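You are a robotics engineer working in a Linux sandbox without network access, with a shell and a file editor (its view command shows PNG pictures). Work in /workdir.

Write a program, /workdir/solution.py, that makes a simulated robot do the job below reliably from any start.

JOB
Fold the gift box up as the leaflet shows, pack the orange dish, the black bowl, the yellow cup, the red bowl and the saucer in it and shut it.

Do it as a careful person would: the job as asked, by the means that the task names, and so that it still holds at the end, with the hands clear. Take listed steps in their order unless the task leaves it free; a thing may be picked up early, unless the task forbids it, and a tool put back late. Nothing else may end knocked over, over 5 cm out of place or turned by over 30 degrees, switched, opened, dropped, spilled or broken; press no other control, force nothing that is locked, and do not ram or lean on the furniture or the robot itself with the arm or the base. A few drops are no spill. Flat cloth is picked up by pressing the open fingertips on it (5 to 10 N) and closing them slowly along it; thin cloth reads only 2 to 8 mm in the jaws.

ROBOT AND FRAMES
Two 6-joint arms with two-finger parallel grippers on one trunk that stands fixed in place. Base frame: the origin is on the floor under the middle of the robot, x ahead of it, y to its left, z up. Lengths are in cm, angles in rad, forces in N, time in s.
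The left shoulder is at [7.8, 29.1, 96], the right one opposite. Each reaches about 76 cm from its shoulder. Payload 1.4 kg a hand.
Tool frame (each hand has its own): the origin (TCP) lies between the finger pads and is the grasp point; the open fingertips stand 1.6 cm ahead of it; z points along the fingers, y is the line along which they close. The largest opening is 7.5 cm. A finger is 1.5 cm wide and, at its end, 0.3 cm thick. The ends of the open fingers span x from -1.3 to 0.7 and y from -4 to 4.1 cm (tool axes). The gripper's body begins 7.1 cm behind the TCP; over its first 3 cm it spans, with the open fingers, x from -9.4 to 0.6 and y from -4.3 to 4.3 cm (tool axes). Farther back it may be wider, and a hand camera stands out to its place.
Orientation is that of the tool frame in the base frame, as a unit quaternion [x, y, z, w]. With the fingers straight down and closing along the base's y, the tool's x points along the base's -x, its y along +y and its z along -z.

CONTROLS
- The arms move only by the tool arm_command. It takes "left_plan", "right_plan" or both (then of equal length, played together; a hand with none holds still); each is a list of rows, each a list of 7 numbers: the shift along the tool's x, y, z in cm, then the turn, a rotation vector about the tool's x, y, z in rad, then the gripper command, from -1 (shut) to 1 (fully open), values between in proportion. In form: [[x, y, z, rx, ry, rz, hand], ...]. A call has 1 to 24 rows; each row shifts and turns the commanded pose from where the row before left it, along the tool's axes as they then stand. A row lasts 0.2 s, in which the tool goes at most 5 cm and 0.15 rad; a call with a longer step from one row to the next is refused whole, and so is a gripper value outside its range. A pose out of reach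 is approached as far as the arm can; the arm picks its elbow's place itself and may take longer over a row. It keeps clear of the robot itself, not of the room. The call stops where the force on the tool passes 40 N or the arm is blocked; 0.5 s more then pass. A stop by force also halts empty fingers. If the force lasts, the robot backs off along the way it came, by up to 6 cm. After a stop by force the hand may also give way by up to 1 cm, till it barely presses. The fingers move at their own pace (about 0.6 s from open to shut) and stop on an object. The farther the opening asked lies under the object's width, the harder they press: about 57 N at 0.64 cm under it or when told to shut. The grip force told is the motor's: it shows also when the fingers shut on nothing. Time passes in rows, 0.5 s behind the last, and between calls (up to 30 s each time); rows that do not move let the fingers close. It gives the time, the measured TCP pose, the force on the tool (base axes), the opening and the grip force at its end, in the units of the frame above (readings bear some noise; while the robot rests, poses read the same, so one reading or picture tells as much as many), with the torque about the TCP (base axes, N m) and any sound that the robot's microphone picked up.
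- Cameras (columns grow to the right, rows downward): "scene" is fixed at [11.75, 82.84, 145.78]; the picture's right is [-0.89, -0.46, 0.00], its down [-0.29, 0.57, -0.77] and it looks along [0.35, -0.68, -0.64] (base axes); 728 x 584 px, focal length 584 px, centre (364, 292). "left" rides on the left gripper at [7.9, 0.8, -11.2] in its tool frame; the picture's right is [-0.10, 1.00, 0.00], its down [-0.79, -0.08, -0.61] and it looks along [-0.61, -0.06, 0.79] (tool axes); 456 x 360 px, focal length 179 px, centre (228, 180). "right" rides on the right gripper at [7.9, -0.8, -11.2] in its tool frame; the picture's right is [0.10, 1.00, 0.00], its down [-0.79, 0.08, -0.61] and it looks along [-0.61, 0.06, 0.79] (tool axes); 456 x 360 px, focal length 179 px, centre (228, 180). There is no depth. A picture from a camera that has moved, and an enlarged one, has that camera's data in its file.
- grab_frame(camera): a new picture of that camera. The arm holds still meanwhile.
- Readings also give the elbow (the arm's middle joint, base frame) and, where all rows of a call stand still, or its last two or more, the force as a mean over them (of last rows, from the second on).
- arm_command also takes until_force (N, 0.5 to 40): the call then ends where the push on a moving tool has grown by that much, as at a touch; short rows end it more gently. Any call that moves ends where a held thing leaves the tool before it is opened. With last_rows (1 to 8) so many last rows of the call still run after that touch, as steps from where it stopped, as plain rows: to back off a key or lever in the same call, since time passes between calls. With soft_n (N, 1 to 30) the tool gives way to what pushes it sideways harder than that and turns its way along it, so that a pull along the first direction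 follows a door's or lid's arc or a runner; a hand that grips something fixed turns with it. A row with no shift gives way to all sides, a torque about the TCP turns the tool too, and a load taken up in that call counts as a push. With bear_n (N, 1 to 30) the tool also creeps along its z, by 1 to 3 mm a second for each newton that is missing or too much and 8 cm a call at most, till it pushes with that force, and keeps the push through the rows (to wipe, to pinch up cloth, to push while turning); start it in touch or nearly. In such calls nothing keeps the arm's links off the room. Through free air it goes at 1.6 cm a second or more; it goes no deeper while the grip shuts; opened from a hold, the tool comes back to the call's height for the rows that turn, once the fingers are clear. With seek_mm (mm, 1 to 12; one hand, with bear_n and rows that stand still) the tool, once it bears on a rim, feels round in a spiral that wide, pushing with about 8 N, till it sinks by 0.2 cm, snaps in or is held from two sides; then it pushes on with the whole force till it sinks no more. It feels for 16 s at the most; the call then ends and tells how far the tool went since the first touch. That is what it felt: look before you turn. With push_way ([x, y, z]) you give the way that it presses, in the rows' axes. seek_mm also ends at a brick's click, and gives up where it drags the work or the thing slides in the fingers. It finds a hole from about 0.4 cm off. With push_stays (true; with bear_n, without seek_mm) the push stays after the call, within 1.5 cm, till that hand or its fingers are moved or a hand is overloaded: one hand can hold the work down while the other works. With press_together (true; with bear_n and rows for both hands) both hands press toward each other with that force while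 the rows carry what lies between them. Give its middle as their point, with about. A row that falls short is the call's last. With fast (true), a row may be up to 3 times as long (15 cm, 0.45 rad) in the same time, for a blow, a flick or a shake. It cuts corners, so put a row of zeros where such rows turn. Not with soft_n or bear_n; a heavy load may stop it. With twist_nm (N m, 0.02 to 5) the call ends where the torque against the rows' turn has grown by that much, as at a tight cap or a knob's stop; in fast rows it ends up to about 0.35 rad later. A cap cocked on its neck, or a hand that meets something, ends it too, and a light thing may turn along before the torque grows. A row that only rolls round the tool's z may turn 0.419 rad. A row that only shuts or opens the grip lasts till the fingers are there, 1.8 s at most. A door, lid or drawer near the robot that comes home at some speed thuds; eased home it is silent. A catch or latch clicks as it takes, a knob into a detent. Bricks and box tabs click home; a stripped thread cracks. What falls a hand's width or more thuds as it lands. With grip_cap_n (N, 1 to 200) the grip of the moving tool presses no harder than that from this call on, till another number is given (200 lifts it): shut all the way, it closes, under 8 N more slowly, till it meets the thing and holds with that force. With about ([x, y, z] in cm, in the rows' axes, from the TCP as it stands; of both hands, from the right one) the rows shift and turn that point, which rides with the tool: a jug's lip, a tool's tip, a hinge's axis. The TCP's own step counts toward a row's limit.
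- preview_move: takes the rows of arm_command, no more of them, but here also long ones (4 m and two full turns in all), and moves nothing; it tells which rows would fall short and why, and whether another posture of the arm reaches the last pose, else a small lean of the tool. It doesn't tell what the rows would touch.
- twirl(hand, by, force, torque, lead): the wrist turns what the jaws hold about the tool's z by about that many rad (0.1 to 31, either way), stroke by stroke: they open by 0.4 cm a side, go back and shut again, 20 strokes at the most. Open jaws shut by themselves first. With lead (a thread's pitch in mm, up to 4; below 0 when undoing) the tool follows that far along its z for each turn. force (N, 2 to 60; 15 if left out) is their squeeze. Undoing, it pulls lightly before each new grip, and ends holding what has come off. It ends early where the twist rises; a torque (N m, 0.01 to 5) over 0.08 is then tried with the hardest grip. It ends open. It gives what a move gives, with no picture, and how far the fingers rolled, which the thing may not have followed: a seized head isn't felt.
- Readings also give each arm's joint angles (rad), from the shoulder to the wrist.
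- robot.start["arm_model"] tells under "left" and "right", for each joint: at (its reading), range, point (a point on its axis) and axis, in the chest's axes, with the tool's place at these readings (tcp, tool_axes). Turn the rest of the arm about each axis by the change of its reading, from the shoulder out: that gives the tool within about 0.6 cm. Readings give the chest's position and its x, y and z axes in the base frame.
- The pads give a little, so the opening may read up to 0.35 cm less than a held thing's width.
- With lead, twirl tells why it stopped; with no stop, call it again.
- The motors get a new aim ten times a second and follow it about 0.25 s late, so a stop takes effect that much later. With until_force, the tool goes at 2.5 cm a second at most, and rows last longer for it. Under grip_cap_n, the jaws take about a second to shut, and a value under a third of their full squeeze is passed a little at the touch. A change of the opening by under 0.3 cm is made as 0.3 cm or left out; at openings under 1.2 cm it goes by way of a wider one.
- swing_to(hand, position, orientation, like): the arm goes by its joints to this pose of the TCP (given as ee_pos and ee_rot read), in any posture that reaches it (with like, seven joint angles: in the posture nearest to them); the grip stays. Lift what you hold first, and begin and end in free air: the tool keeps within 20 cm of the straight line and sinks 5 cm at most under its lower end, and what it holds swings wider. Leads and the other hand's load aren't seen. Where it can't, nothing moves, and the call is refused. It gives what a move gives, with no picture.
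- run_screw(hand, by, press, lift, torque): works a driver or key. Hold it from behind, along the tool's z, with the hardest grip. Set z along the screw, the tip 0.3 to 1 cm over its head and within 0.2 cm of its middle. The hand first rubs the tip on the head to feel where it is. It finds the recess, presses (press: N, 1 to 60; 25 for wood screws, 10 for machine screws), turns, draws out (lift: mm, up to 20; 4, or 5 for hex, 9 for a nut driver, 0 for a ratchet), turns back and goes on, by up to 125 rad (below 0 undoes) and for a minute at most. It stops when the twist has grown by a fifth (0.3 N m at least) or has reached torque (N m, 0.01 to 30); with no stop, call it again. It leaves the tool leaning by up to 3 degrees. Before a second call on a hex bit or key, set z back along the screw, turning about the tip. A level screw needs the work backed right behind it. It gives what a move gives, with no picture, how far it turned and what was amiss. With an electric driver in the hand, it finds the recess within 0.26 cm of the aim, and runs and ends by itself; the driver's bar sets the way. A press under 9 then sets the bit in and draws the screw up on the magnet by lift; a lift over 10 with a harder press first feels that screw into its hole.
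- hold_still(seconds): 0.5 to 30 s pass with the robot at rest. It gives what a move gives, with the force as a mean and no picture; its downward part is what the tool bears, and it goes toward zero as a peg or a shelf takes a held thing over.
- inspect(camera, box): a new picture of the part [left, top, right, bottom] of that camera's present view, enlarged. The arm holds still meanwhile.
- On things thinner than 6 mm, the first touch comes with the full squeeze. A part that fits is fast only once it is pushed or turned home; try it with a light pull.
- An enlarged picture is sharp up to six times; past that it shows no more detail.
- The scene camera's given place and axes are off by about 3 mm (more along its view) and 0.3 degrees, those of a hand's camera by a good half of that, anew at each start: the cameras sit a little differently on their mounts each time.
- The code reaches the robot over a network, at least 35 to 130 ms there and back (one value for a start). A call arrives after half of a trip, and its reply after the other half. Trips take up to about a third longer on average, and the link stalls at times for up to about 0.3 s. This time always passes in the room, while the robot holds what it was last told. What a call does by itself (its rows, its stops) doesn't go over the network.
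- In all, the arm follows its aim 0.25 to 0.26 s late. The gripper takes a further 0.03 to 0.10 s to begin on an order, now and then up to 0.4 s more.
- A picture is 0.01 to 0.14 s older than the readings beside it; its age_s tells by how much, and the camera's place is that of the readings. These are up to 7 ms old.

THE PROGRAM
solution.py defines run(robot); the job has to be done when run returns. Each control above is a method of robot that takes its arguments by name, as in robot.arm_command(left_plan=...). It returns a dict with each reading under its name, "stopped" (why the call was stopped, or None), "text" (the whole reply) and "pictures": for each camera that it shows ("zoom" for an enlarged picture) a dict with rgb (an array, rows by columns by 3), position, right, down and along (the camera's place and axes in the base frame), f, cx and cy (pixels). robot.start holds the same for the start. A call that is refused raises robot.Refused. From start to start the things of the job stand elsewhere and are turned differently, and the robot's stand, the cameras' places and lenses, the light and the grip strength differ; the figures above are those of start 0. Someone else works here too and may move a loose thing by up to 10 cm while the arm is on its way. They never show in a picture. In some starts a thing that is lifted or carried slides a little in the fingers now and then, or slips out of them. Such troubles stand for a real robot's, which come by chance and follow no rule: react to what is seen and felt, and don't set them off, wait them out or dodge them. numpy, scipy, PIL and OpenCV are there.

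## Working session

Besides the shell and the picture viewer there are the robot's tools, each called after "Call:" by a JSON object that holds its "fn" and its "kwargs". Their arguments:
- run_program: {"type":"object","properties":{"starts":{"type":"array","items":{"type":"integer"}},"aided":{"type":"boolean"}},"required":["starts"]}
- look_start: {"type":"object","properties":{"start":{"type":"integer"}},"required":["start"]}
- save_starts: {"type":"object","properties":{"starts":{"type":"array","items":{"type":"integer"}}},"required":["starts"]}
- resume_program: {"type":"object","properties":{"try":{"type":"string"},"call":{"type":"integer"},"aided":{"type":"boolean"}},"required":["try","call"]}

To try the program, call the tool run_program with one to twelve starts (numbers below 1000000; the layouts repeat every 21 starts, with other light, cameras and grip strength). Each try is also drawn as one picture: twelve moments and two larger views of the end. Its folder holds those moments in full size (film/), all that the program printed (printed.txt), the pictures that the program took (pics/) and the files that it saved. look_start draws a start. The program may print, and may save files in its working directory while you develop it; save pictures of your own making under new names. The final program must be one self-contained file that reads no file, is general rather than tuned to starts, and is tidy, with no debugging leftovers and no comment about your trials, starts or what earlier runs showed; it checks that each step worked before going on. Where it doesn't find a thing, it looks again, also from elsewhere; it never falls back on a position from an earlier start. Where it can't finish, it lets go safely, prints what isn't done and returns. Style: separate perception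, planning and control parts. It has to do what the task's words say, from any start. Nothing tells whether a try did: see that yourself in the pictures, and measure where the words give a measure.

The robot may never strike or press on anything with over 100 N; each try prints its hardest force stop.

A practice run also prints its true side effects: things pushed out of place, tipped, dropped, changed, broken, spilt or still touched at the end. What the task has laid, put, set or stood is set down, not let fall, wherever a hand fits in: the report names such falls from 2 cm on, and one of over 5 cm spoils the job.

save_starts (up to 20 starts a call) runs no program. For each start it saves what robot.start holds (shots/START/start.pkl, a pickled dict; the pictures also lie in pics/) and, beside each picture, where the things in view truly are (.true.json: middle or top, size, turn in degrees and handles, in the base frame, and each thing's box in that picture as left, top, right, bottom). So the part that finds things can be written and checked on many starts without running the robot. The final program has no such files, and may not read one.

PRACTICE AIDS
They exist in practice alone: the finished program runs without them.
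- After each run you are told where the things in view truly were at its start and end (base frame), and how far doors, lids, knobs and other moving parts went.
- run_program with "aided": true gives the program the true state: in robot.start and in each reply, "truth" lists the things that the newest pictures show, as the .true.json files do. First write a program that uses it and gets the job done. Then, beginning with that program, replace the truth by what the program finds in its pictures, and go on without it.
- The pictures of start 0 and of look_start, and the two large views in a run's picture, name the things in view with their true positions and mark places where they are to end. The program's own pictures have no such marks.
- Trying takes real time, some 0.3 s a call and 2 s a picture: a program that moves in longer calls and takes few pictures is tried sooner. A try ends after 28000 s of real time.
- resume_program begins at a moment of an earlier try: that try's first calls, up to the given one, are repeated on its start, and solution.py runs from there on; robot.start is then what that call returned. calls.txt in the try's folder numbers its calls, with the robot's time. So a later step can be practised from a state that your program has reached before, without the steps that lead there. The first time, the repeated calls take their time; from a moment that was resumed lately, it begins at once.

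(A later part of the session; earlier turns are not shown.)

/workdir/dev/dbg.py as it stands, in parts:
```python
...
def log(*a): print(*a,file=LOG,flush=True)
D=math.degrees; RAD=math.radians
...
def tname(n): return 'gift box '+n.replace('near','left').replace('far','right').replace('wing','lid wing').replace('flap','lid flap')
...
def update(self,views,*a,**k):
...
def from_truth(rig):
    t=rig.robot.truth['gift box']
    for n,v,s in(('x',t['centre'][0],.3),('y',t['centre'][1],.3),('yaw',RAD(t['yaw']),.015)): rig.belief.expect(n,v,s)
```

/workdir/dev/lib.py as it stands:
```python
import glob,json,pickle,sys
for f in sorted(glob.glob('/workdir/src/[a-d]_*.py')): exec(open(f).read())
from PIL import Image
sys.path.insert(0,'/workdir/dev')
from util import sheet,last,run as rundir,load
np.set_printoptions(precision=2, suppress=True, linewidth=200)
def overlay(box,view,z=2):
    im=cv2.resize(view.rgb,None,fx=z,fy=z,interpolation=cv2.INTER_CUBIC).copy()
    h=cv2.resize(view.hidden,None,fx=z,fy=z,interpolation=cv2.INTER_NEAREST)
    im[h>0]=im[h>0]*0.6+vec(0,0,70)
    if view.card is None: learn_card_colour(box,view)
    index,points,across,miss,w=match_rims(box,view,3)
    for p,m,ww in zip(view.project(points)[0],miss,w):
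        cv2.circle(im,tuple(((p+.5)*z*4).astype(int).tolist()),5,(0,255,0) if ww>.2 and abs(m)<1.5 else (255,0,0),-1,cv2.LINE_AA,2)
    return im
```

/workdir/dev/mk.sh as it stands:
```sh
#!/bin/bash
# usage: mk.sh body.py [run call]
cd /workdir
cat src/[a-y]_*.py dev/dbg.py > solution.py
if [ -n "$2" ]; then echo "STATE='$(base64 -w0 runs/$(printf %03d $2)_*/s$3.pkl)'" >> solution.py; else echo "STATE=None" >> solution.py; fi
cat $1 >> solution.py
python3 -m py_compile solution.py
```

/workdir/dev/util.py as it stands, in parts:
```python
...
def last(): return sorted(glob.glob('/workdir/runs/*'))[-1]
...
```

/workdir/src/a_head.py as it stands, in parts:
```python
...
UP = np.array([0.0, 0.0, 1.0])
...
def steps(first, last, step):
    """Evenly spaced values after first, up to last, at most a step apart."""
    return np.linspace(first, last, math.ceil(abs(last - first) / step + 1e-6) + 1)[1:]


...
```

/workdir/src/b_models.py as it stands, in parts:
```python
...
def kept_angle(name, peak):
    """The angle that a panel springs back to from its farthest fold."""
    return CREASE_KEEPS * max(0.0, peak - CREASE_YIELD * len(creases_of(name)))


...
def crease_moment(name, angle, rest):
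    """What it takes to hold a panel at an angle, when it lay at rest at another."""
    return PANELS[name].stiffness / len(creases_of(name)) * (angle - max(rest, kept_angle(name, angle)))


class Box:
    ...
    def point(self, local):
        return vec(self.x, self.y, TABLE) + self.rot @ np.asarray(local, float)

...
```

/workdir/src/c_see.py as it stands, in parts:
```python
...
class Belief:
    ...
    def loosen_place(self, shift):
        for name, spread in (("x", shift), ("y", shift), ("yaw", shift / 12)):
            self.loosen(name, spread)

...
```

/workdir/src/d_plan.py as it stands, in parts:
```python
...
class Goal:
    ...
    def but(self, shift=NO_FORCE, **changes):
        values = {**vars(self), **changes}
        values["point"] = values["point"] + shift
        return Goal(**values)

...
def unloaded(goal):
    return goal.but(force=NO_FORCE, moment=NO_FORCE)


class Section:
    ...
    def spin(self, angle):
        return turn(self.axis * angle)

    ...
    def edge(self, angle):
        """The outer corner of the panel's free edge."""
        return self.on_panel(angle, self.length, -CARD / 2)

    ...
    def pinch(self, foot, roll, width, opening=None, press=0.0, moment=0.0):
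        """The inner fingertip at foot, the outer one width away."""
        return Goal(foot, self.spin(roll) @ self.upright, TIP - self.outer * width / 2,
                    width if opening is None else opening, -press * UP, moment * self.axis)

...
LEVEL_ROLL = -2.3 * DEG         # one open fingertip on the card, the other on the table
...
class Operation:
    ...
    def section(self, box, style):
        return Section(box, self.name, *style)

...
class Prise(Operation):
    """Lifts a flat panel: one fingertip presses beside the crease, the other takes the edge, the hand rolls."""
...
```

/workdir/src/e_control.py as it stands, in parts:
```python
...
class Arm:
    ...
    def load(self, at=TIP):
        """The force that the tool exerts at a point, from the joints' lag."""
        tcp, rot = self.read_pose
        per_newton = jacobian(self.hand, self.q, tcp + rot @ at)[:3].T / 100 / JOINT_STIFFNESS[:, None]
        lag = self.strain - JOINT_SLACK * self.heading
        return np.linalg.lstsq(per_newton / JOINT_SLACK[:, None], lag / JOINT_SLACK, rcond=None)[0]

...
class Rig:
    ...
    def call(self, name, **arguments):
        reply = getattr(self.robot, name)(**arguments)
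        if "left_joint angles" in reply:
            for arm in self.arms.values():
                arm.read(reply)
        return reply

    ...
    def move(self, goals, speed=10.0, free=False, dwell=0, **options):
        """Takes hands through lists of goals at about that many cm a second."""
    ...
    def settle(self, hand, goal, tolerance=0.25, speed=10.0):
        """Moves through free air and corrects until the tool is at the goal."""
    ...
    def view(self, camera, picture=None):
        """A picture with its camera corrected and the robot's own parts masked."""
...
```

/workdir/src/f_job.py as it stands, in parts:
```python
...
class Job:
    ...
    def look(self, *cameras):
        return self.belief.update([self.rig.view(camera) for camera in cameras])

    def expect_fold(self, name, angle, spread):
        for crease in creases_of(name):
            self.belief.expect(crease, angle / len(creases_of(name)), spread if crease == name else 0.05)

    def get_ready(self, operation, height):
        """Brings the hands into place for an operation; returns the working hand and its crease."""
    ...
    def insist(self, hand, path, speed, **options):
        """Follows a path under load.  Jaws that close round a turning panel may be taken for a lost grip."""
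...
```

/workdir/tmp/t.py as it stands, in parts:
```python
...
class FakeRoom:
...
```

```bash
cd /workdir; ls runs | tail -8; ls runs/028_start10 | head -30; ls tmp pics | head -80; cat runs/028_start10/log.txt | cut -c1-220 | tail -60; python3 -c "
import json
t=json.load(open('shots/10/pics/000_scene.true.json'))
for x in (t if isinstance(t,list) else t.get('things',t)): print(x)
" | cut -c1-400
```

```text
021_start9
022_start16
023_start16
024_start16
025_start16
026_start16
027_start10
028_start10
calls.txt
film
film.png
log.txt
o0030_0.jpg
o0042_0.jpg
o0064_0.jpg
o0071_0.jpg
o0075_0.jpg
o0082_0.jpg
o0084_0.jpg
o0091_0.jpg
o0093_0.jpg
o0100_0.jpg
pics
printed.txt
solution.py
v0030.pkl
v0042.pkl
v0064.pkl
v0071.pkl
v0075.pkl
v0082.pkl
v0084.pkl
v0091.pkl
v0093.pkl
v0100.pkl
pics:

tmp:
a.png
b.png
d1.py
e1.py
e2.py
e3.py
e4.py
e5.py
e6.py
e7.py
e8.py
err.pkl
g.py
geo.py
kin0.py
leaf0.png
leaf1.png
log.txt
m0.png
m1.png
m1.py
p.py
pinch.py
rect.png
rect.py
t.py
t2.py
t3.py
 choose Prise far side ('right', [0.0, 1.0, 0.0], None) 0.2s
30 t54 look sh0.96 box 40.0,-16.2,5/40.0,-16.1,6 ns 27/26
34  r at [ 6.4  0.  -0. ] goal [6.4 0.  0.3] drot [0. 0. 0.] F [ -0.   0. -12.] o 7.41 0.1
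35  r at [6.4 0.2 0.1] goal [ 6.4  0.  -0. ] drot [-0. -0. -0.] F [  0.  -0. -13.] o 6.05 9.1
36  r at [6.9 0.3 0. ] goal [ 6.4  0.  -0. ] drot [ 0. -1. -0.] F [ -0.  -0. -14.] o 6.05 8.1
37  r at [ 7.   0.2 -0. ] goal [ 6.4  0.  -0. ] drot [ 0. -1. -0.] F [ -0.  -0. -13.] o 5.98 13.3
38  r at [ 7.1  0.1 -0. ] goal [ 6.4  0.  -0. ] drot [ 0. -1. -0.] F [ -0.  -0. -14.] o 5.7 9.6
39  r at [ 7.3  0.1 -0. ] goal [ 6.4  0.  -0. ] drot [ 1. -2. -0.] F [ -0.   0. -10.] o 5.7 10.0
40  r at [ 7.2  0.3 -0. ] goal [ 6.4  0.  -0. ] drot [ 0. -2. -0.] F [ -0.  -0. -13.] o 5.7 9.4
41  r at [ 6.6 -0.4  4.2] goal [6.4 0.  4.3] drot [-1. -0.  0.] F [-0.  1.  3.] o 7.5 0.1
42 t71 look sh0.96 box 39.7,-16.2,5/39.7,-16.1,6 ns 27/25
45  r at [ 7.3  0.3 -0.1] goal [7.6 0.  0.3] drot [0. 0. 0.] F [ -0.  -0. -18.] o 6.75 0.1
46  r at [ 7.1  0.2 -0.1] goal [ 7.3  0.3 -0.1] drot [-1. -0.  0.] F [  0.   0. -18.] o 5.59 15.6
47  r at [ 7.2  0.3 -0. ] goal [ 7.3  0.3 -0.1] drot [-0.  0.  0.] F [  0.  -0. -20.] o 5.58 13.9
    r5 pred 8 w 5.99 t 77.5 ang 9.4 tilt 0 [39.8, -16.1, 74.1] o 5.58 13.9 [6.5, 1.0, 15.8]
49  r at [ 7.3  0.3 -0. ] goal [ 7.3  0.3 -0.1] drot [-0.  0.  0.] F [  1.  -0. -20.] o 5.54 11.4
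    r10 pred 14 w 6.00 t 78.5 ang 14.7 tilt 0 [39.8, -16.1, 74.1] o 5.54 11.4 [5.3, 1.4, 16.4]
51  r at [ 7.4  0.4 -0. ] goal [ 7.3  0.3 -0.1] drot [-0. -0.  0.] F [  1.  -0. -19.] o 5.51 9.5
    r16 pred 21 w 6.01 t 79.5 ang 21.7 tilt 0 [39.8, -16.1, 74.1] o 5.51 9.5 [4.8, 1.2, 16.2]
53  r at [ 7.1  0.4 -0.3] goal [ 7.3  0.3 -0.1] drot [ 0. -0. -0.] F [  0.  -0. -17.] o 4.1 0.1
    r22 pred 28 w 5.99 t 80.6 ang 4.3 tilt 0 [39.7, -16.1, 74.1] o 4.1 0.1 [4.6, 1.2, 13.7]
55  r at [ 7.1  0.5 -0.3] goal [ 7.3  0.3 -0.1] drot [ 0.  0. -0.] F [  1.  -0. -19.] o 4.1 0.0
    r28 pred 35 w 5.97 t 81.6 ang 4.3 tilt 0 [39.7, -16.1, 74.1] o 4.1 0.0 [3.8, 1.0, 12.3]
57  r at [ 7.2  0.6 -0.4] goal [ 7.3  0.3 -0.1] drot [ 1. -0. -0.] F [  1.  -1. -18.] o 4.06 0.1
    r35 pred 43 w 5.94 t 82.6 ang 4.3 tilt 0 [39.7, -16.1, 74.1] o 4.06 0.1 [4.1, 0.3, 12.5]
    held t 86.2 ang 4.3 tilt 0 [39.7, -16.1, 74.1] o 4.06 0.1 [5.1, 0.9, 12.5]
61  r at [7.3 0.3 4. ] goal [7.3 0.3 3.9] drot [-0. -0.  0.] F [-0.  0.  1.] o 6.61 0.2
    free t 89.0 ang 4.3 tilt 0 [39.5, -16.0, 74.1] o 6.61 0.2 [-5.1, -1.7, 0.0]
 choose Bend near side ('right', [0.0, -1.0, 0.0], None) 0.2s
64 t93 look sh0.95 box 39.5,-16.0,5/39.5,-16.0,5 ns 27/25 fs 4/4
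    bite 2.0 hold 0 t 99.9 ang 87.2 tilt 0 [40.1, -15.9, 74.1] o 0.27 17.6 [-1.4, -0.6, 11.5]
71 t104 look sh0.92 box 40.7,-16.5,5/40.8,-16.4,5 ns 35/34 fs 4/4
 choose Bend near side ('right', [0.0, 1.0, 0.0], None) 0.2s
75 t117 look sh0.98 box 40.7,-16.4,5/40.8,-16.4,5 ns 34/34 fs 4/4
    bite 2.6 hold 0 t 123.1 ang 90.0 tilt 0 [40.6, -16.5, 74.1] o 0.22 46.0 [-3.1, -0.9, 14.7]
82 t127 look sh0.89 box 40.9,-16.4,6/41.2,-16.5,6 ns 41/40 fs 4/4
 choose Bend near side ('right', [0.0, 1.0, 0.0], None) 0.2s
84 t129 look sh0.88 box 40.9,-16.4,6/41.2,-16.5,6 ns 41/40 fs 4/4
86 STOP stopped in row 4 (right hand): the held thing left the tool; the commanded 
    bite 2.6 hold 3 t 138.3 ang 92.5 tilt 0 [39.1, -17.1, 74.1] o 0.2 50.1 [-3.9, 0.0, 4.2]
91 t143 look sh0.93 box 40.2,-16.7,8/40.5,-16.8,8 ns 52/52 fs 4/4
 choose Bend near side ('right', [0.0, 1.0, 0.0], None) 0.2s
93 t144 look sh0.90 box 40.2,-16.7,7/40.5,-16.8,8 ns 52/52 fs 4/4
95 STOP stopped in row 4 (right hand): the held thing left the tool; the commanded 
    bite 2.6 hold 10 t 160.3 ang 92.2 tilt 0 [38.8, -17.2, 74.1] o 0.2 56.2 [-2.4, 2.3, 3.6]
100 t164 look sh0.92 box 39.3,-16.8,9/39.7,-17.0,9 ns 54/53 fs 4/4
{'name': 'gift box', 'centre': [40.1, -16.2, 74.1], 'size': [16.3, 17.3, 0.3], 'yaw': 5.0, 'tilt': 0, 'foot_top_z': [74.0, 74.3], 'box': [338, 292, 439, 389]}
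{'name': 'orange dish', 'centre': [41.8, -42.2, 74.9], 'size': [5.0, 5.0, 1.9], 'yaw': -41.0, 'tilt': 0, 'foot_top_z': [74.0, 75.9], 'box': [497, 368, 521, 393]}
{'name': 'gift box inside', 'top': [40.1, -16.0, 74.3], 'size': [13.6, 13.6], 'yaw': 5.0}
{'name': 'black bowl', 'centre': [30.1, -39.9, 75.0], 'size': [4.4, 4.4, 2.0], 'yaw': -173.0, 'tilt': 0, 'foot_top_z': [74.0, 76.0], 'box': [467, 418, 490, 440]}
{'name': 'yellow cup', 'centre': [54.6, -53.0, 75.1], 'size': [4.0, 4.0, 2.2], 'yaw': 9.0, 'tilt': 0, 'foot_top_z': [74.0, 76.2], 'box': [566, 336, 588, 356]}
{'name': 'red bowl', 'centre': [59.4, 13.5, 75.0], 'size': [4.8, 4.8, 2.0], 'yaw': -95.0, 'tilt': 0, 'foot_top_z': [74.0, 76.0], 'box': [293, 201, 314, 221]}
{'name': 'saucer', 'centre': [48.7, 35.3, 74.8], 'size': [5.4, 5.4, 1.6], 'yaw': -85.0, 'tilt': 0, 'foot_top_z': [74.0, 75.6], 'box': [186, 204, 210, 226]}
{'name': 'gift box lid flap', 'centre': [37.4, 15.9, 74.1], 'handles': [[37.3, 17.3, 74.1]], 'moves': 'turns', 'axis': [1.0, 0.08, 0.0], 'pivot': [37.6, 13.8, 74.1], 'now': 0.0, 'shut_open': [90.0, 0.0], 'box': [231, 265, 272, 325]}
{'name': 'gift box left front ear', 'centre': [30.4, -28.3, 74.1], 'handles': [[31.6, -30.5, 74.1]], 'moves': 'turns', 'axis': [-1.0, -0.08, 0.0], 'pivot': [30.1, -25.4, 74.1], 'now': -0.0, 'shut_open': [90.0, 0.0], 'box': [408, 390, 442, 417]}
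{'name': 'gift box left lid wing', 'centre': [28.6, 5.2, 74.1], 'handles': [[27.0, 6.2, 74.1]], 'moves': 'turns', 'axis': [-0.08, 1.0, 0.0], 'pivot': [30.6, 5.0, 74.1], 'now': 0.0, 'shut_open': [90.0, 0.0], 'box': [248, 328, 314, 362]}
{'name': 'gift box lid', 'centre': [38.3, 5.7, 74.1], 'moves': 'turns', 'axis': [1.0, 0.08, 0.0], 'pivot': [39.0, -2.5, 74.1], 'now': 0.0, 'shut_open': [90.0, 0.0], 'box': [246, 264, 341, 352]}
{'name': 'gift box inner wall', 'centre': [41.5, -33.1, 74.1], 'handles': [[41.7, -34.8, 74.1]], 'moves': 'turns', 'axis': [-1.0, -0.08, 0.0], 'pivot': [41.3, -30.6, 74.1], 'now': -0.0, 'shut_open': [90.0, 0.0], 'box': [444, 327, 486, 403]}
{'name': 'gift box right lid wing', 'centre': [47.9, 6.8, 74.1], 'handles': [[49.3, 8.1, 74.1]], 'moves': 'turns', 'axis': [0.08, -1.0, 0.0], 'pivot': [45.9, 6.3, 74.1], 'now': 0.0, 'shut_open': [90.0, 0.0], 'box': [276, 251, 339, 286]}
{'name': 'gift box wall top', 'centre': [41.3, -30.3, 74.1], 'moves': 'turns', 'axis': [-1.0, -0.08, 0.0], 'pivot': [41.3, -29.9, 74.1], 'now': -0.0, 'shut_open': [90.0, 0.0], 'box': [441, 326, 464, 397]}
{'name': 'gift box front wall', 'centre': [41.0, -27.4, 74.1], 'moves': 'turns', 'axis': [-1.0, -0.08, 0.0], 'pivot': [40.8, -24.8, 74.1], 'now': -0.0, 'shut_open': [90.0, 0.0], 'box': [417, 317, 462, 398]}
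```

View /workdir/start0/pics/000_scene.png

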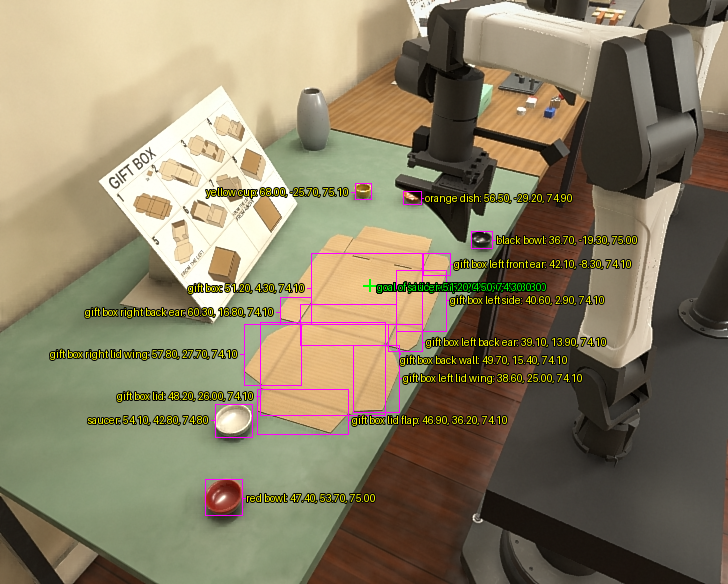

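View /workdir/tmp/leaf0.png

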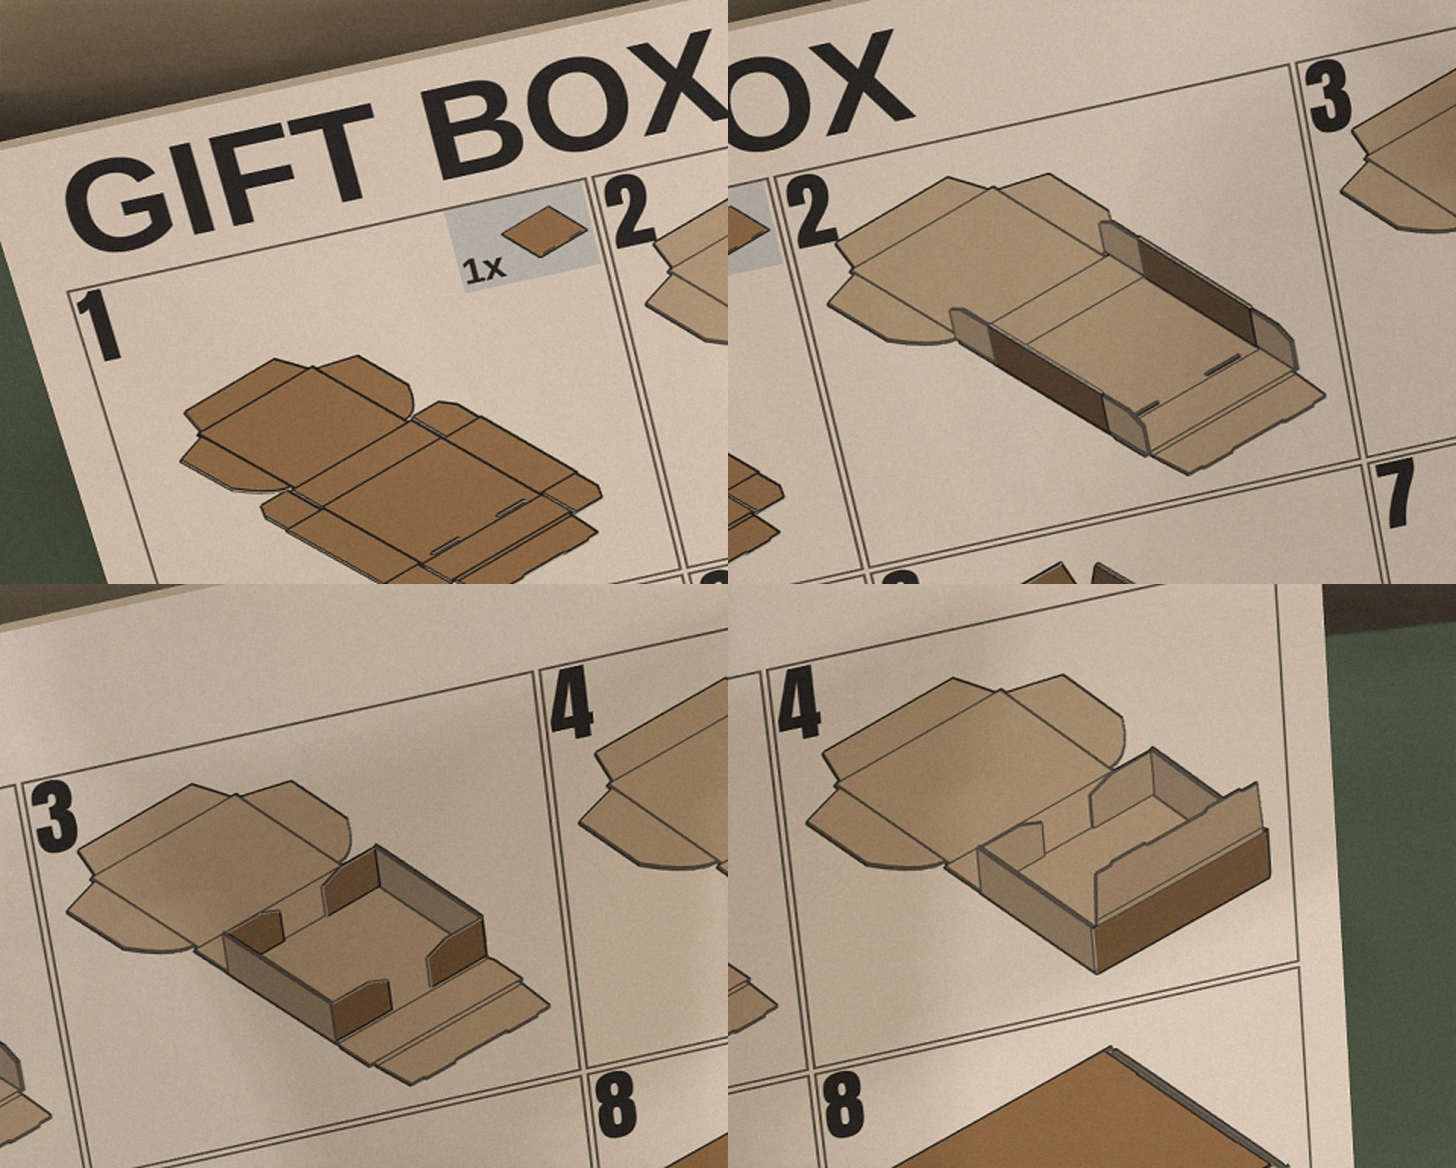

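```bash
cd /workdir; cat tmp/t.py; cat dev/util.py; cat runs/028_start10/calls.txt | head -20 | cut -c1-200
```

```text
exec(open('/workdir/dev/lib.py').read())
import time
class FakeRoom:
    def __init__(s,edge): s.edge=edge
    def table_margin(s,p): return p[...,0]-s.edge
    def obstacles(s): return np.array([[s.edge+42,y,z] for y in range(-20,21,2) for z in range(74,100,2)],float)
P=Planner(FakeRoom(23))
xs=range(34,53,3); ys=range(-24,7,5); yaws=(-20,-10,0,10,20,30)
pl=Places([(x,y,w*DEG) for x in xs for w in yaws for y in ys])
def B(**k): return Box(0,0,0).copy(**{n.replace('_',' '):v*DEG for n,v in k.items()})
S=dict(near_side=88,far_side=88); E4=dict(S,near_front_ear=85,far_front_ear=85,near_back_ear=85,far_back_ear=85)
ops=[(Prise('near side'),B()),(Bend('near side',147*DEG),B(near_side=20)),(Bend('far side',147*DEG),B(near_side=88,far_side=20))]+[(Swing(n,143*DEG),B(**S)) for n in NAMES if 'ear' in n[-3:]]+[(Prise('inner wall'),B(**E4)),(Bend('inner wall',115*DEG),B(**E4).folded('inner wall',.3)),(Bend('near wing',150*DEG),B(**E4,near_wing=20)),(Bend('far wing',150*DEG),B(**E4,near_wing=90,far_wing=20)),(Bend('flap',150*DEG),B(**E4,near_wing=90,far_wing=90,flap=20))]
for op,b in ops:
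    t=time.time(); W=P.ways(op,b)
    if not W: print(op.name,'none'); continue
    M=np.array([P.way_margin(w,pl) for w in W]); k=M.argmax(0); m=M.max(0)
    c=np.array(['.' if v<0 else W[i].hand[0] if v<.7 else W[i].hand[0].upper() for i,v in zip(k,m)]).reshape(len(xs),len(yaws),len(ys))
    print(type(op).__name__,op.name,len(W),round(time.time()-t,1),round(max(w.margin for w in W),2))
    for x,r in zip(xs,c): print(x,'  '.join(''.join(q) for q in r))
import json,glob,os,numpy as np,cv2
from PIL import Image
np.set_printoptions(precision=2, suppress=True, linewidth=200)
def last(): return sorted(glob.glob('/workdir/runs/*'))[-1]
def run(n): return glob.glob(f'/workdir/runs/{n:03d}_*')[0]
def load(path):
    c=json.load(open(path[:-4]+'.json'))
    c={k:(np.array(v) if isinstance(v,list) else v) for k,v in c.items()}
    c['rgb']=np.array(Image.open(path).convert('RGB'))
    return c
def proj(c,P):
    d=np.asarray(P,float)-c['position']
    z=d@c['along']
    return np.stack([c['cx']+c['f']*(d@c['right'])/z,c['cy']+c['f']*(d@c['down'])/z],-1)
def sheet(ims,cols,out,scale=1.0):
    ims=[Image.open(i).convert('RGB') if isinstance(i,str) else (Image.fromarray(i) if isinstance(i,np.ndarray) else i) for i in ims]
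    w=int(max(i.width for i in ims)*scale);h=int(max(i.height for i in ims)*scale)
    W=Image.new('RGB',(w*cols,h*((len(ims)+cols-1)//cols)))
    for k,im in enumerate(ims):
        s=min(w/im.width,h/im.height)
        W.paste(im.resize((int(im.width*s),int(im.height*s)),Image.LANCZOS),((k%cols)*w,(k//cols)*h))
    W.save(out)
1 2.1 s arm_command
2 7.5 s arm_command
3 8.2 s arm_command
4 8.3 s grab_frame
5 9.3 s arm_command
6 11.1 s arm_command
7 12.0 s arm_command
8 17.4 s arm_command
9 19.8 s arm_command
10 19.9 s grab_frame
11 21.5 s arm_command
12 21.5 s grab_frame
13 22.5 s arm_command
14 23.3 s arm_command
15 25.1 s arm_command
16 26.8 s arm_command
17 31.6 s arm_command
18 34.0 s arm_command
19 34.0 s grab_frame
20 35.7 s arm_command
```

```bash
cd /workdir; cat > tmp/e9.py <<'E'
CHEAT=True
def start(rig):
    t=rig.robot.truth['gift box']['centre'][0]
    job=Job(rig,FakeRoom(23)); return job
def q(job,n,tag,h='right'):
    job.rig.view(h); a=job.arms[h]; t=job.rig.robot.truth
    log('   ',tag,'t',job.rig.robot.t,'ang',t[tname(n)]['now'],'tilt',t['gift box']['tilt'],t['gift box']['centre'],'o',a.opening,a.squeeze,job.rig.robot.last[h+'_wrist_force'])
def prise2(job,n,lat,top=44):
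    rig=job.rig
    op=Prise(n); h,style=job.get_ready(op,4); arm=job.arms[h]; c=op.section(job.box,style)
    P=18
    start=c.pinch(c.foot(1.75),LEVEL_ROLL,7.45); rig.settle(h,start.but(UP)); rig.move({h:[start,start.but(force=-P*UP)]},4)
    z=arm.point(start.at)[2]-start.point[2]
    def g(angle,inset,under):
        foot=c.foot(inset); d=c.edge(angle)-foot
        roll=math.atan2(d@c.up,d@c.out)+math.atan2(.3,6.5)+LEVEL_ROLL; w=d@c.spin(roll)@c.out
        return c.pinch(foot+z*UP,roll,w,w-under,P,crease_moment(n,angle,c.rest)).but(force=-P*UP-lat*c.out)
    rig.move({h:[g(c.rest,1.5,.5)]},4,dwell=3,grip_cap_n=200); q(job,n,'pinched',h)
    A=np.linspace(c.rest,RAD(top),7)
    for a,i in zip(A[1:],np.linspace(1.5,0.0,7)[1:]):
        rig.move({h:[g(a,i,.5)]},4); q(job,n,f'a{D(a):.0f}',h)
    rig.call('hold_still',seconds=3); q(job,n,'held',h)
    rest=kept_angle(n,A[-1])
    job.insist(h,[g(a,0,.5) for a in steps(A[-1],rest,RAD(6))]+[g(rest,0,-1).but(force=-4*UP),unloaded(g(rest,0,-1)).but(4*UP)],5)
    job.expect_fold(n,rest,RAD(10)); job.belief.loosen_place(.5); job.look(h)
def main(job):
    log('wall',time.time()%10000)
    from_truth(job.rig); job.belief.update([job.rig.view(c,job.rig.robot.start['pictures'][c]) for c in('scene','left','right')])
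    prise2(job,'near side',4)
    prise2(job,'far side',0)
    log('wall',time.time()%10000)
E
dev/mk.sh tmp/e9.py
```

```text
(no output)
```

Call:
{"fn": "run_program", "kwargs": {"starts": [10,16,2,1], "aided": true}}

```text
start 10: the program ran to its end; ended at 47 s after 46 calls; force stops 0; side effects: none; picture: runs/029_start10/film.png
truly, at the start (base frame, cm): gift box middle [40.1, -16.2, 74.1], turned 5.0 degrees; orange dish middle [41.8, -42.2, 74.9], turned -41.0 degrees; gift box inside top [40.1, -16.0, 74.3], turned 5.0 degrees; black bowl middle [30.1, -39.9, 75.0], turned -173.0 degrees; yellow cup middle [54.6, -53.0, 75.1], turned 9.0 degrees; red bowl middle [59.4, 13.5, 75.0], turned -95.0 degrees; saucer middle [48.7, 35.3, 74.8], turned -85.0 degrees; gift box lid flap middle [37.4, 15.9, 74.1], turned to 0.0 degrees (shut 90.0, open 0.0); gift box left front ear middle [30.4, -28.3, 74.1], turned to -0.0 degrees (shut 90.0, open 0.0); gift box left lid wing middle [28.6, 5.2, 74.1], turned to 0.0 degrees (shut 90.0, open 0.0); gift box lid middle [38.3, 5.7, 74.1], turned to 0.0 degrees (shut 90.0, open 0.0); gift box inner wall middle [41.5, -33.1, 74.1], turned to -0.0 degrees (shut 90.0, open 0.0); gift box right lid wing middle [47.9, 6.8, 74.1], turned to 0.0 degrees (shut 90.0, open 0.0); gift box wall top middle [41.3, -30.3, 74.1], turned to -0.0 degrees (shut 90.0, open 0.0); gift box front wall middle [41.0, -27.4, 74.1], turned to -0.0 degrees (shut 90.0, open 0.0)
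truly, at the end (base frame, cm): gift box middle [40.3, -16.0, 74.1], turned 5.0 degrees; orange dish middle [41.8, -42.2, 74.9], turned -41.0 degrees; gift box inside top [40.3, -15.8, 74.3], turned 5.0 degrees; black bowl middle [30.1, -39.9, 75.0], turned -173.0 degrees; yellow cup middle [54.6, -53.0, 75.1], turned 9.0 degrees; red bowl middle [59.4, 13.5, 75.0], turned -95.0 degrees; saucer middle [48.7, 35.3, 74.8], turned -85.0 degrees; gift box right side middle [51.0, -15.1, 74.2], turned to 0.1 degrees (shut 90.0, open 0.0); gift box right front ear middle [51.9, -26.3, 74.2], turned to 0.2 degrees (shut 90.0, open 0.0); gift box right back ear middle [50.0, -4.0, 74.2], turned to 0.2 degrees (shut 90.0, open 0.0); gift box front wall middle [41.3, -27.2, 74.2], turned to 0.5 degrees (shut 90.0, open 0.0); gift box back wall middle [39.4, -4.8, 74.1], turned to 0.0 degrees (shut 90.0, open 0.0); gift box wall top middle [41.5, -30.1, 74.2], turned to -0.0 degrees (shut 90.0, open 0.0); gift box leaflet middle [71.5, -15.9, 87.3], turned -96.0 degrees; gift box inner wall middle [41.8, -32.9, 74.2], turned to -0.0 degrees (shut 90.0, open 0.0); gift box left side middle [29.7, -16.9, 74.4], turned to 6.5 degrees (shut 90.0, open 0.0)
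truly, parts that move: gift box lid flap turns from 90 (shut) to 0 (open) degrees: 0 at the start, 0 to 0 on the way, 0 at the end; gift box left front ear turns from 90 (shut) to 0 (open) degrees: -0 at the start, -0 to 0.3 on the way, 0.3 at the end; gift box left lid wing turns from 90 (shut) to 0 (open) degrees: 0 at the start, 0 to 0 on the way, 0 at the end; gift box lid turns from 90 (shut) to 0 (open) degrees: 0 at the start, 0 to 0 on the way, 0 at the end; gift box inner wall turns from 90 (shut) to 0 (open) degrees: -0 at the start, -0 to -0 on the way, -0 at the end; gift box right lid wing turns from 90 (shut) to 0 (open) degrees: 0 at the start, 0 to 0 on the way, 0 at the end; gift box wall top turns from 90 (shut) to 0 (open) degrees: -0 at the start, -0 to -0 on the way, -0 at the end; gift box front wall turns from 90 (shut) to 0 (open) degrees: -0 at the start, -0 to 0.6 on the way, 0.5 at the end

start 16: the program ran to its end; ended at 52 s after 47 calls; force stops 0; side effects: none; picture: runs/029_start16/film.png
truly, at the start (base frame, cm): gift box middle [41.8, -14.6, 74.1], turned -4.0 degrees; orange dish middle [28.5, -40.2, 74.9], turned -94.0 degrees; gift box inside top [41.8, -14.5, 74.3], turned -4.0 degrees; black bowl middle [37.1, -46.5, 75.0], turned -145.0 degrees; yellow cup middle [53.4, -38.6, 75.1], turned 91.0 degrees; red bowl middle [23.5, 6.7, 75.0], turned -155.0 degrees; saucer middle [53.0, 27.8, 74.8], turned 16.0 degrees; gift box left back ear middle [31.8, -2.8, 74.1], turned to 0.0 degrees (shut 90.0, open 0.0); gift box left lid wing middle [33.5, 8.2, 74.1], turned to 0.0 degrees (shut 90.0, open 0.0); gift box back wall middle [42.5, -3.4, 74.1], turned to -0.0 degrees (shut 90.0, open 0.0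); gift box left side middle [31.1, -14.0, 74.1], turned to -0.0 degrees (shut 90.0, open 0.0); gift box left front ear middle [30.5, -25.2, 74.1], turned to -0.0 degrees (shut 90.0, open 0.0); gift box lid middle [43.2, 7.2, 74.1], turned to 0.0 degrees (shut 90.0, open 0.0); gift box wall top middle [41.0, -28.7, 74.1], turned to -0.0 degrees (shut 90.0, open 0.0); gift box front wall middle [41.1, -25.9, 74.1], turned to -0.0 degrees (shut 90.0, open 0.0); gift box inner wall middle [40.8, -31.6, 74.1], turned to -0.0 degrees (shut 90.0, open 0.0)
truly, at the end (base frame, cm): gift box middle [42.6, -14.6, 74.1], turned -4.0 degrees; orange dish middle [28.5, -40.2, 74.9], turned -94.0 degrees; gift box inside top [42.6, -14.4, 74.3], turned -4.0 degrees; black bowl middle [37.1, -46.5, 75.0], turned -145.0 degrees; yellow cup middle [53.4, -38.6, 75.1], turned 91.0 degrees; red bowl middle [23.5, 6.7, 75.0], turned -155.0 degrees; saucer middle [53.0, 27.8, 74.8], turned 16.0 degrees; gift box right side middle [53.3, -15.2, 74.2], turned to 0.2 degrees (shut 90.0, open 0.0); gift box right front ear middle [52.6, -26.5, 74.2], turned to 0.3 degrees (shut 90.0, open 0.0); gift box front wall middle [41.9, -25.8, 74.2], turned to 0.4 degrees (shut 90.0, open 0.0); gift box wall top middle [41.7, -28.7, 74.2], turned to -0.0 degrees (shut 90.0, open 0.0); gift box inner wall middle [41.5, -31.5, 74.2], turned to -0.0 degrees (shut 90.0, open 0.0); gift box right back ear middle [53.9, -4.1, 74.2], turned to 0.0 degrees (shut 90.0, open 0.0); gift box back wall middle [43.3, -3.4, 74.1], turned to 0.0 degrees (shut 90.0, open 0.0); gift box left front ear middle [31.2, -25.1, 74.3], turned to 0.0 degrees (shut 90.0, open 0.0); gift box left side middle [31.9, -13.9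, 74.3], turned to 2.7 degrees (shut 90.0, open 0.0)
truly, parts that move: gift box left back ear turns from 90 (shut) to 0 (open) degrees: 0 at the start, 0 to 0.3 on the way, 0.2 at the end; gift box left lid wing turns from 90 (shut) to 0 (open) degrees: 0 at the start, 0 to 0.1 on the way, 0.1 at the end; gift box back wall turns from 90 (shut) to 0 (open) degrees: -0 at the start, -0 to 0.3 on the way, 0 at the end; gift box left side turns from 90 (shut) to 0 (open) degrees: -0 at the start, -0 to 18.7 on the way, 2.7 at the end; gift box left front ear turns from 90 (shut) to 0 (open) degrees: -0 at the start, -0 to -0 on the way, 0 at the end; gift box lid turns from 90 (shut) to 0 (open) degrees: 0 at the start, 0 to 0 on the way, 0 at the end; gift box wall top turns from 90 (shut) to 0 (open) degrees: -0 at the start, -0 to -0 on the way, -0 at the end; gift box front wall turns from 90 (shut) to 0 (open) degrees: -0 at the start, -0 to 0.5 on the way, 0.4 at the end

start 2: the program ran to its end; ended at 54 s after 47 calls; force stops 0; side effects: none; picture: runs/029_start2/film.png
truly, at the start (base frame, cm): gift box middle [39.8, -2.5, 74.1], turned -11.0 degrees; orange dish middle [46.9, -36.1, 74.9], turned -170.0 degrees; gift box inside top [39.8, -2.3, 74.3], turned -11.0 degrees; black bowl middle [63.8, -36.8, 75.0], turned 124.0 degrees; yellow cup middle [27.1, -25.5, 75.1], turned 179.0 degrees; red bowl middle [28.5, 29.6, 75.0], turned -149.0 degrees; saucer middle [35.8, 41.3, 74.8], turned -178.0 degrees; gift box left front ear middle [27.2, -11.5, 74.1], turned to -0.0 degrees (shut 90.0, open 0.0); gift box wall top middle [37.1, -16.3, 74.1], turned to -0.0 degrees (shut 90.0, open 0.0); gift box inner wall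 middle [36.6, -19.1, 74.1], turned to -0.0 degrees (shut 90.0, open 0.0); gift box front wall middle [37.7, -13.5, 74.1], turned to -0.0 degrees (shut 90.0, open 0.0); gift box left back ear middle [31.4, 10.6, 74.1], turned to 0.0 degrees (shut 90.0, open 0.0); gift box left side middle [29.3, -0.4, 74.1], turned to -0.0 degrees (shut 90.0, open 0.0); gift box back wall middle [42.0, 8.6, 74.1], turned to -0.0 degrees (shut 90.0, open 0.0); gift box left lid wing middle [34.6, 21.2, 74.1], turned to 0.0 degrees (shut 90.0, open 0.0); gift box right front ear middle [48.2, -15.5, 74.1], turned to -0.0 degrees (shut 90.0, open 0.0)
truly, at the end (base frame, cm): gift box middle [40.0, -2.4, 74.2], turned -11.0 degrees; orange dish middle [46.9, -36.1, 74.9], turned -170.0 degrees; gift box inside top [40.0, -2.2, 74.3], turned -11.0 degrees; black bowl middle [63.8, -36.8, 75.0], turned 124.0 degrees; yellow cup middle [27.1, -25.5, 75.1], turned 179.0 degrees; red bowl middle [28.5, 29.6, 75.0], turned -149.0 degrees; saucer middle [35.8, 41.3, 74.8], turned -178.0 degrees; gift box right front ear middle [48.4, -15.4, 74.2], turned to 0.1 degrees (shut 90.0, open 0.0); gift box right side middle [50.5, -4.4, 74.2], turned to 0.2 degrees (shut 90.0, open 0.0); gift box front wall middle [37.9, -13.4, 74.2], turned to 0.4 degrees (shut 90.0, open 0.0); gift box wall top middle [37.4, -16.3, 74.2], turned to -0.0 degrees (shut 90.0, open 0.0); gift box inner wall middle [36.9, -19.1, 74.2], turned to -0.0 degrees (shut 90.0, open 0.0); gift box right back ear middle [52.6, 6.6, 74.2], turned to 0.2 degrees (shut 90.0, open 0.0); gift box back wall middle [42.1, 8.6, 74.2], turned to -0.0 degrees (shut 90.0, open 0.0); gift box left front ear middle [27.4, -11.5, 74.3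], turned to 0.1 degrees (shut 90.0, open 0.0); gift box left side middle [29.5, -0.4, 74.3], turned to 2.7 degrees (shut 90.0, open 0.0)
truly, parts that move: gift box left front ear turns from 90 (shut) to 0 (open) degrees: -0 at the start, -0 to 0.1 on the way, 0.1 at the end; gift box wall top turns from 90 (shut) to 0 (open) degrees: -0 at the start, -0 to -0 on the way, -0 at the end; gift box inner wall turns from 90 (shut) to 0 (open) degrees: -0 at the start, -0 to -0 on the way, -0 at the end; gift box front wall turns from 90 (shut) to 0 (open) degrees: -0 at the start, -0 to 0.5 on the way, 0.4 at the end; gift box left back ear turns from 90 (shut) to 0 (open) degrees: 0 at the start, 0 to 0 on the way, 0 at the end; gift box left side turns from 90 (shut) to 0 (open) degrees: -0 at the start, -0 to 13.3 on the way, 2.7 at the end; gift box back wall turns from 90 (shut) to 0 (open) degrees: -0 at the start, -0 to 0.1 on the way, -0 at the end; gift box left lid wing turns from 90 (shut) to 0 (open) degrees: 0 at the start, 0 to 0 on the way, 0 at the end

start 1: the program ran to its end; ended at 23 s after 22 calls; force stops 0; side effects: none; picture: runs/029_start1/film.png
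truly, at the start (base frame, cm): gift box middle [46.9, 8.1, 74.1], turned -1.0 degrees; orange dish middle [35.5, -24.7, 74.9], turned -146.0 degrees; gift box inside top [46.9, 8.3, 74.3], turned -1.0 degrees; black bowl middle [45.4, -35.2, 75.0], turned -136.0 degrees; yellow cup middle [57.2, -22.0, 75.1], turned -6.0 degrees; red bowl middle [43.4, 53.2, 75.0], turned -4.0 degrees; saucer middle [29.4, 41.1, 74.8], turned 9.0 degrees; gift box left back ear middle [36.4, 19.5, 74.1], turned to 0.0 degrees (shut 90.0, open 0.0); gift box left side middle [36.2, 8.4, 74.1], turned to -0.0 degrees (shut 90.0, open 0.0); gift box left lid wing middle [37.7, 30.6, 74.1], turned to 0.0 degrees (shut 90.0, open 0.0); gift box back wall middle [47.1, 19.4, 74.1], turned to -0.0 degrees (shut 90.0, open 0.0); gift box left front ear middle [35.9, -2.9, 74.1], turned to -0.0 degrees (shut 90.0, open 0.0); gift box lid middle [47.4, 30.1, 74.1], turned to 0.0 degrees (shut 90.0, open 0.0); gift box front wall middle [46.6, -3.1, 74.1], turned to -0.0 degrees (shut 90.0, open 0.0); gift box wall top middle [46.6, -6.0, 74.1], turned to -0.0 degrees (shut 90.0, open 0.0); gift box right back ear middle [57.8, 19.1, 74.1], turned to 0.0 degrees (shut 90.0, open 0.0)
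truly, at the end (base frame, cm): gift box middle [47.0, 8.2, 74.1], turned -1.0 degrees; orange dish middle [35.5, -24.7, 74.9], turned -146.0 degrees; gift box inside top [47.0, 8.3, 74.3], turned -1.0 degrees; black bowl middle [45.4, -35.2, 75.0], turned -136.0 degrees; yellow cup middle [57.2, -22.0, 75.1], turned -6.0 degrees; red bowl middle [43.4, 53.2, 75.0], turned -4.0 degrees; saucer middle [29.4, 41.1, 74.8], turned 9.0 degrees; gift box left side middle [36.2, 8.3, 74.2], turned to 0.1 degrees (shut 90.0, open 0.0); gift box left back ear middle [36.5, 19.5, 74.2], turned to 0.2 degrees (shut 90.0, open 0.0); gift box left front ear middle [36.1, -2.9, 74.2], turned to 0.0 degrees (shut 90.0, open 0.0); gift box back wall middle [47.2, 19.4, 74.2], turned to 0.0 degrees (shut 90.0, open 0.0); gift box front wall middle [46.8, -3.1, 74.2], turned to 0.3 degrees (shut 90.0, open 0.0); gift box wall top middle [46.7, -6.0, 74.2], turned to -0.0 degrees (shut 90.0, open 0.0); gift box inner wall middle [46.7, -8.8, 74.2], turned to -0.0 degrees (shut 90.0, open 0.0); gift box right side middle [57.7, 8.0, 74.2], turned to 0.0 degrees (shut 90.0, open 0.0); gift box left lid wing middle [37.7, 30.6, 74.2], turned to 0.0 degrees (shut 90.0, open 0.0)
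truly, parts that move: gift box left back ear turns from 90 (shut) to 0 (open) degrees: 0 at the start, 0 to 0.2 on the way, 0.2 at the end; gift box left side turns from 90 (shut) to 0 (open) degrees: -0 at the start, -0 to 11.9 on the way, 0.1 at the end; gift box left lid wing turns from 90 (shut) to 0 (open) degrees: 0 at the start, 0 to 0 on the way, 0 at the end; gift box back wall turns from 90 (shut) to 0 (open) degrees: -0 at the start, -0 to 0.1 on the way, 0 at the end; gift box left front ear turns from 90 (shut) to 0 (open) degrees: -0 at the start, -0 to -0 on the way, 0 at the end; gift box lid turns from 90 (shut) to 0 (open) degrees: 0 at the start, 0 to 0 on the way, 0 at the end; gift box front wall turns from 90 (shut) to 0 (open) degrees: -0 at the start, -0 to 0.3 on the way, 0.3 at the end; gift box wall top turns from 90 (shut) to 0 (open) degrees: -0 at the start, -0 to -0 on the way, -0 at the end
```

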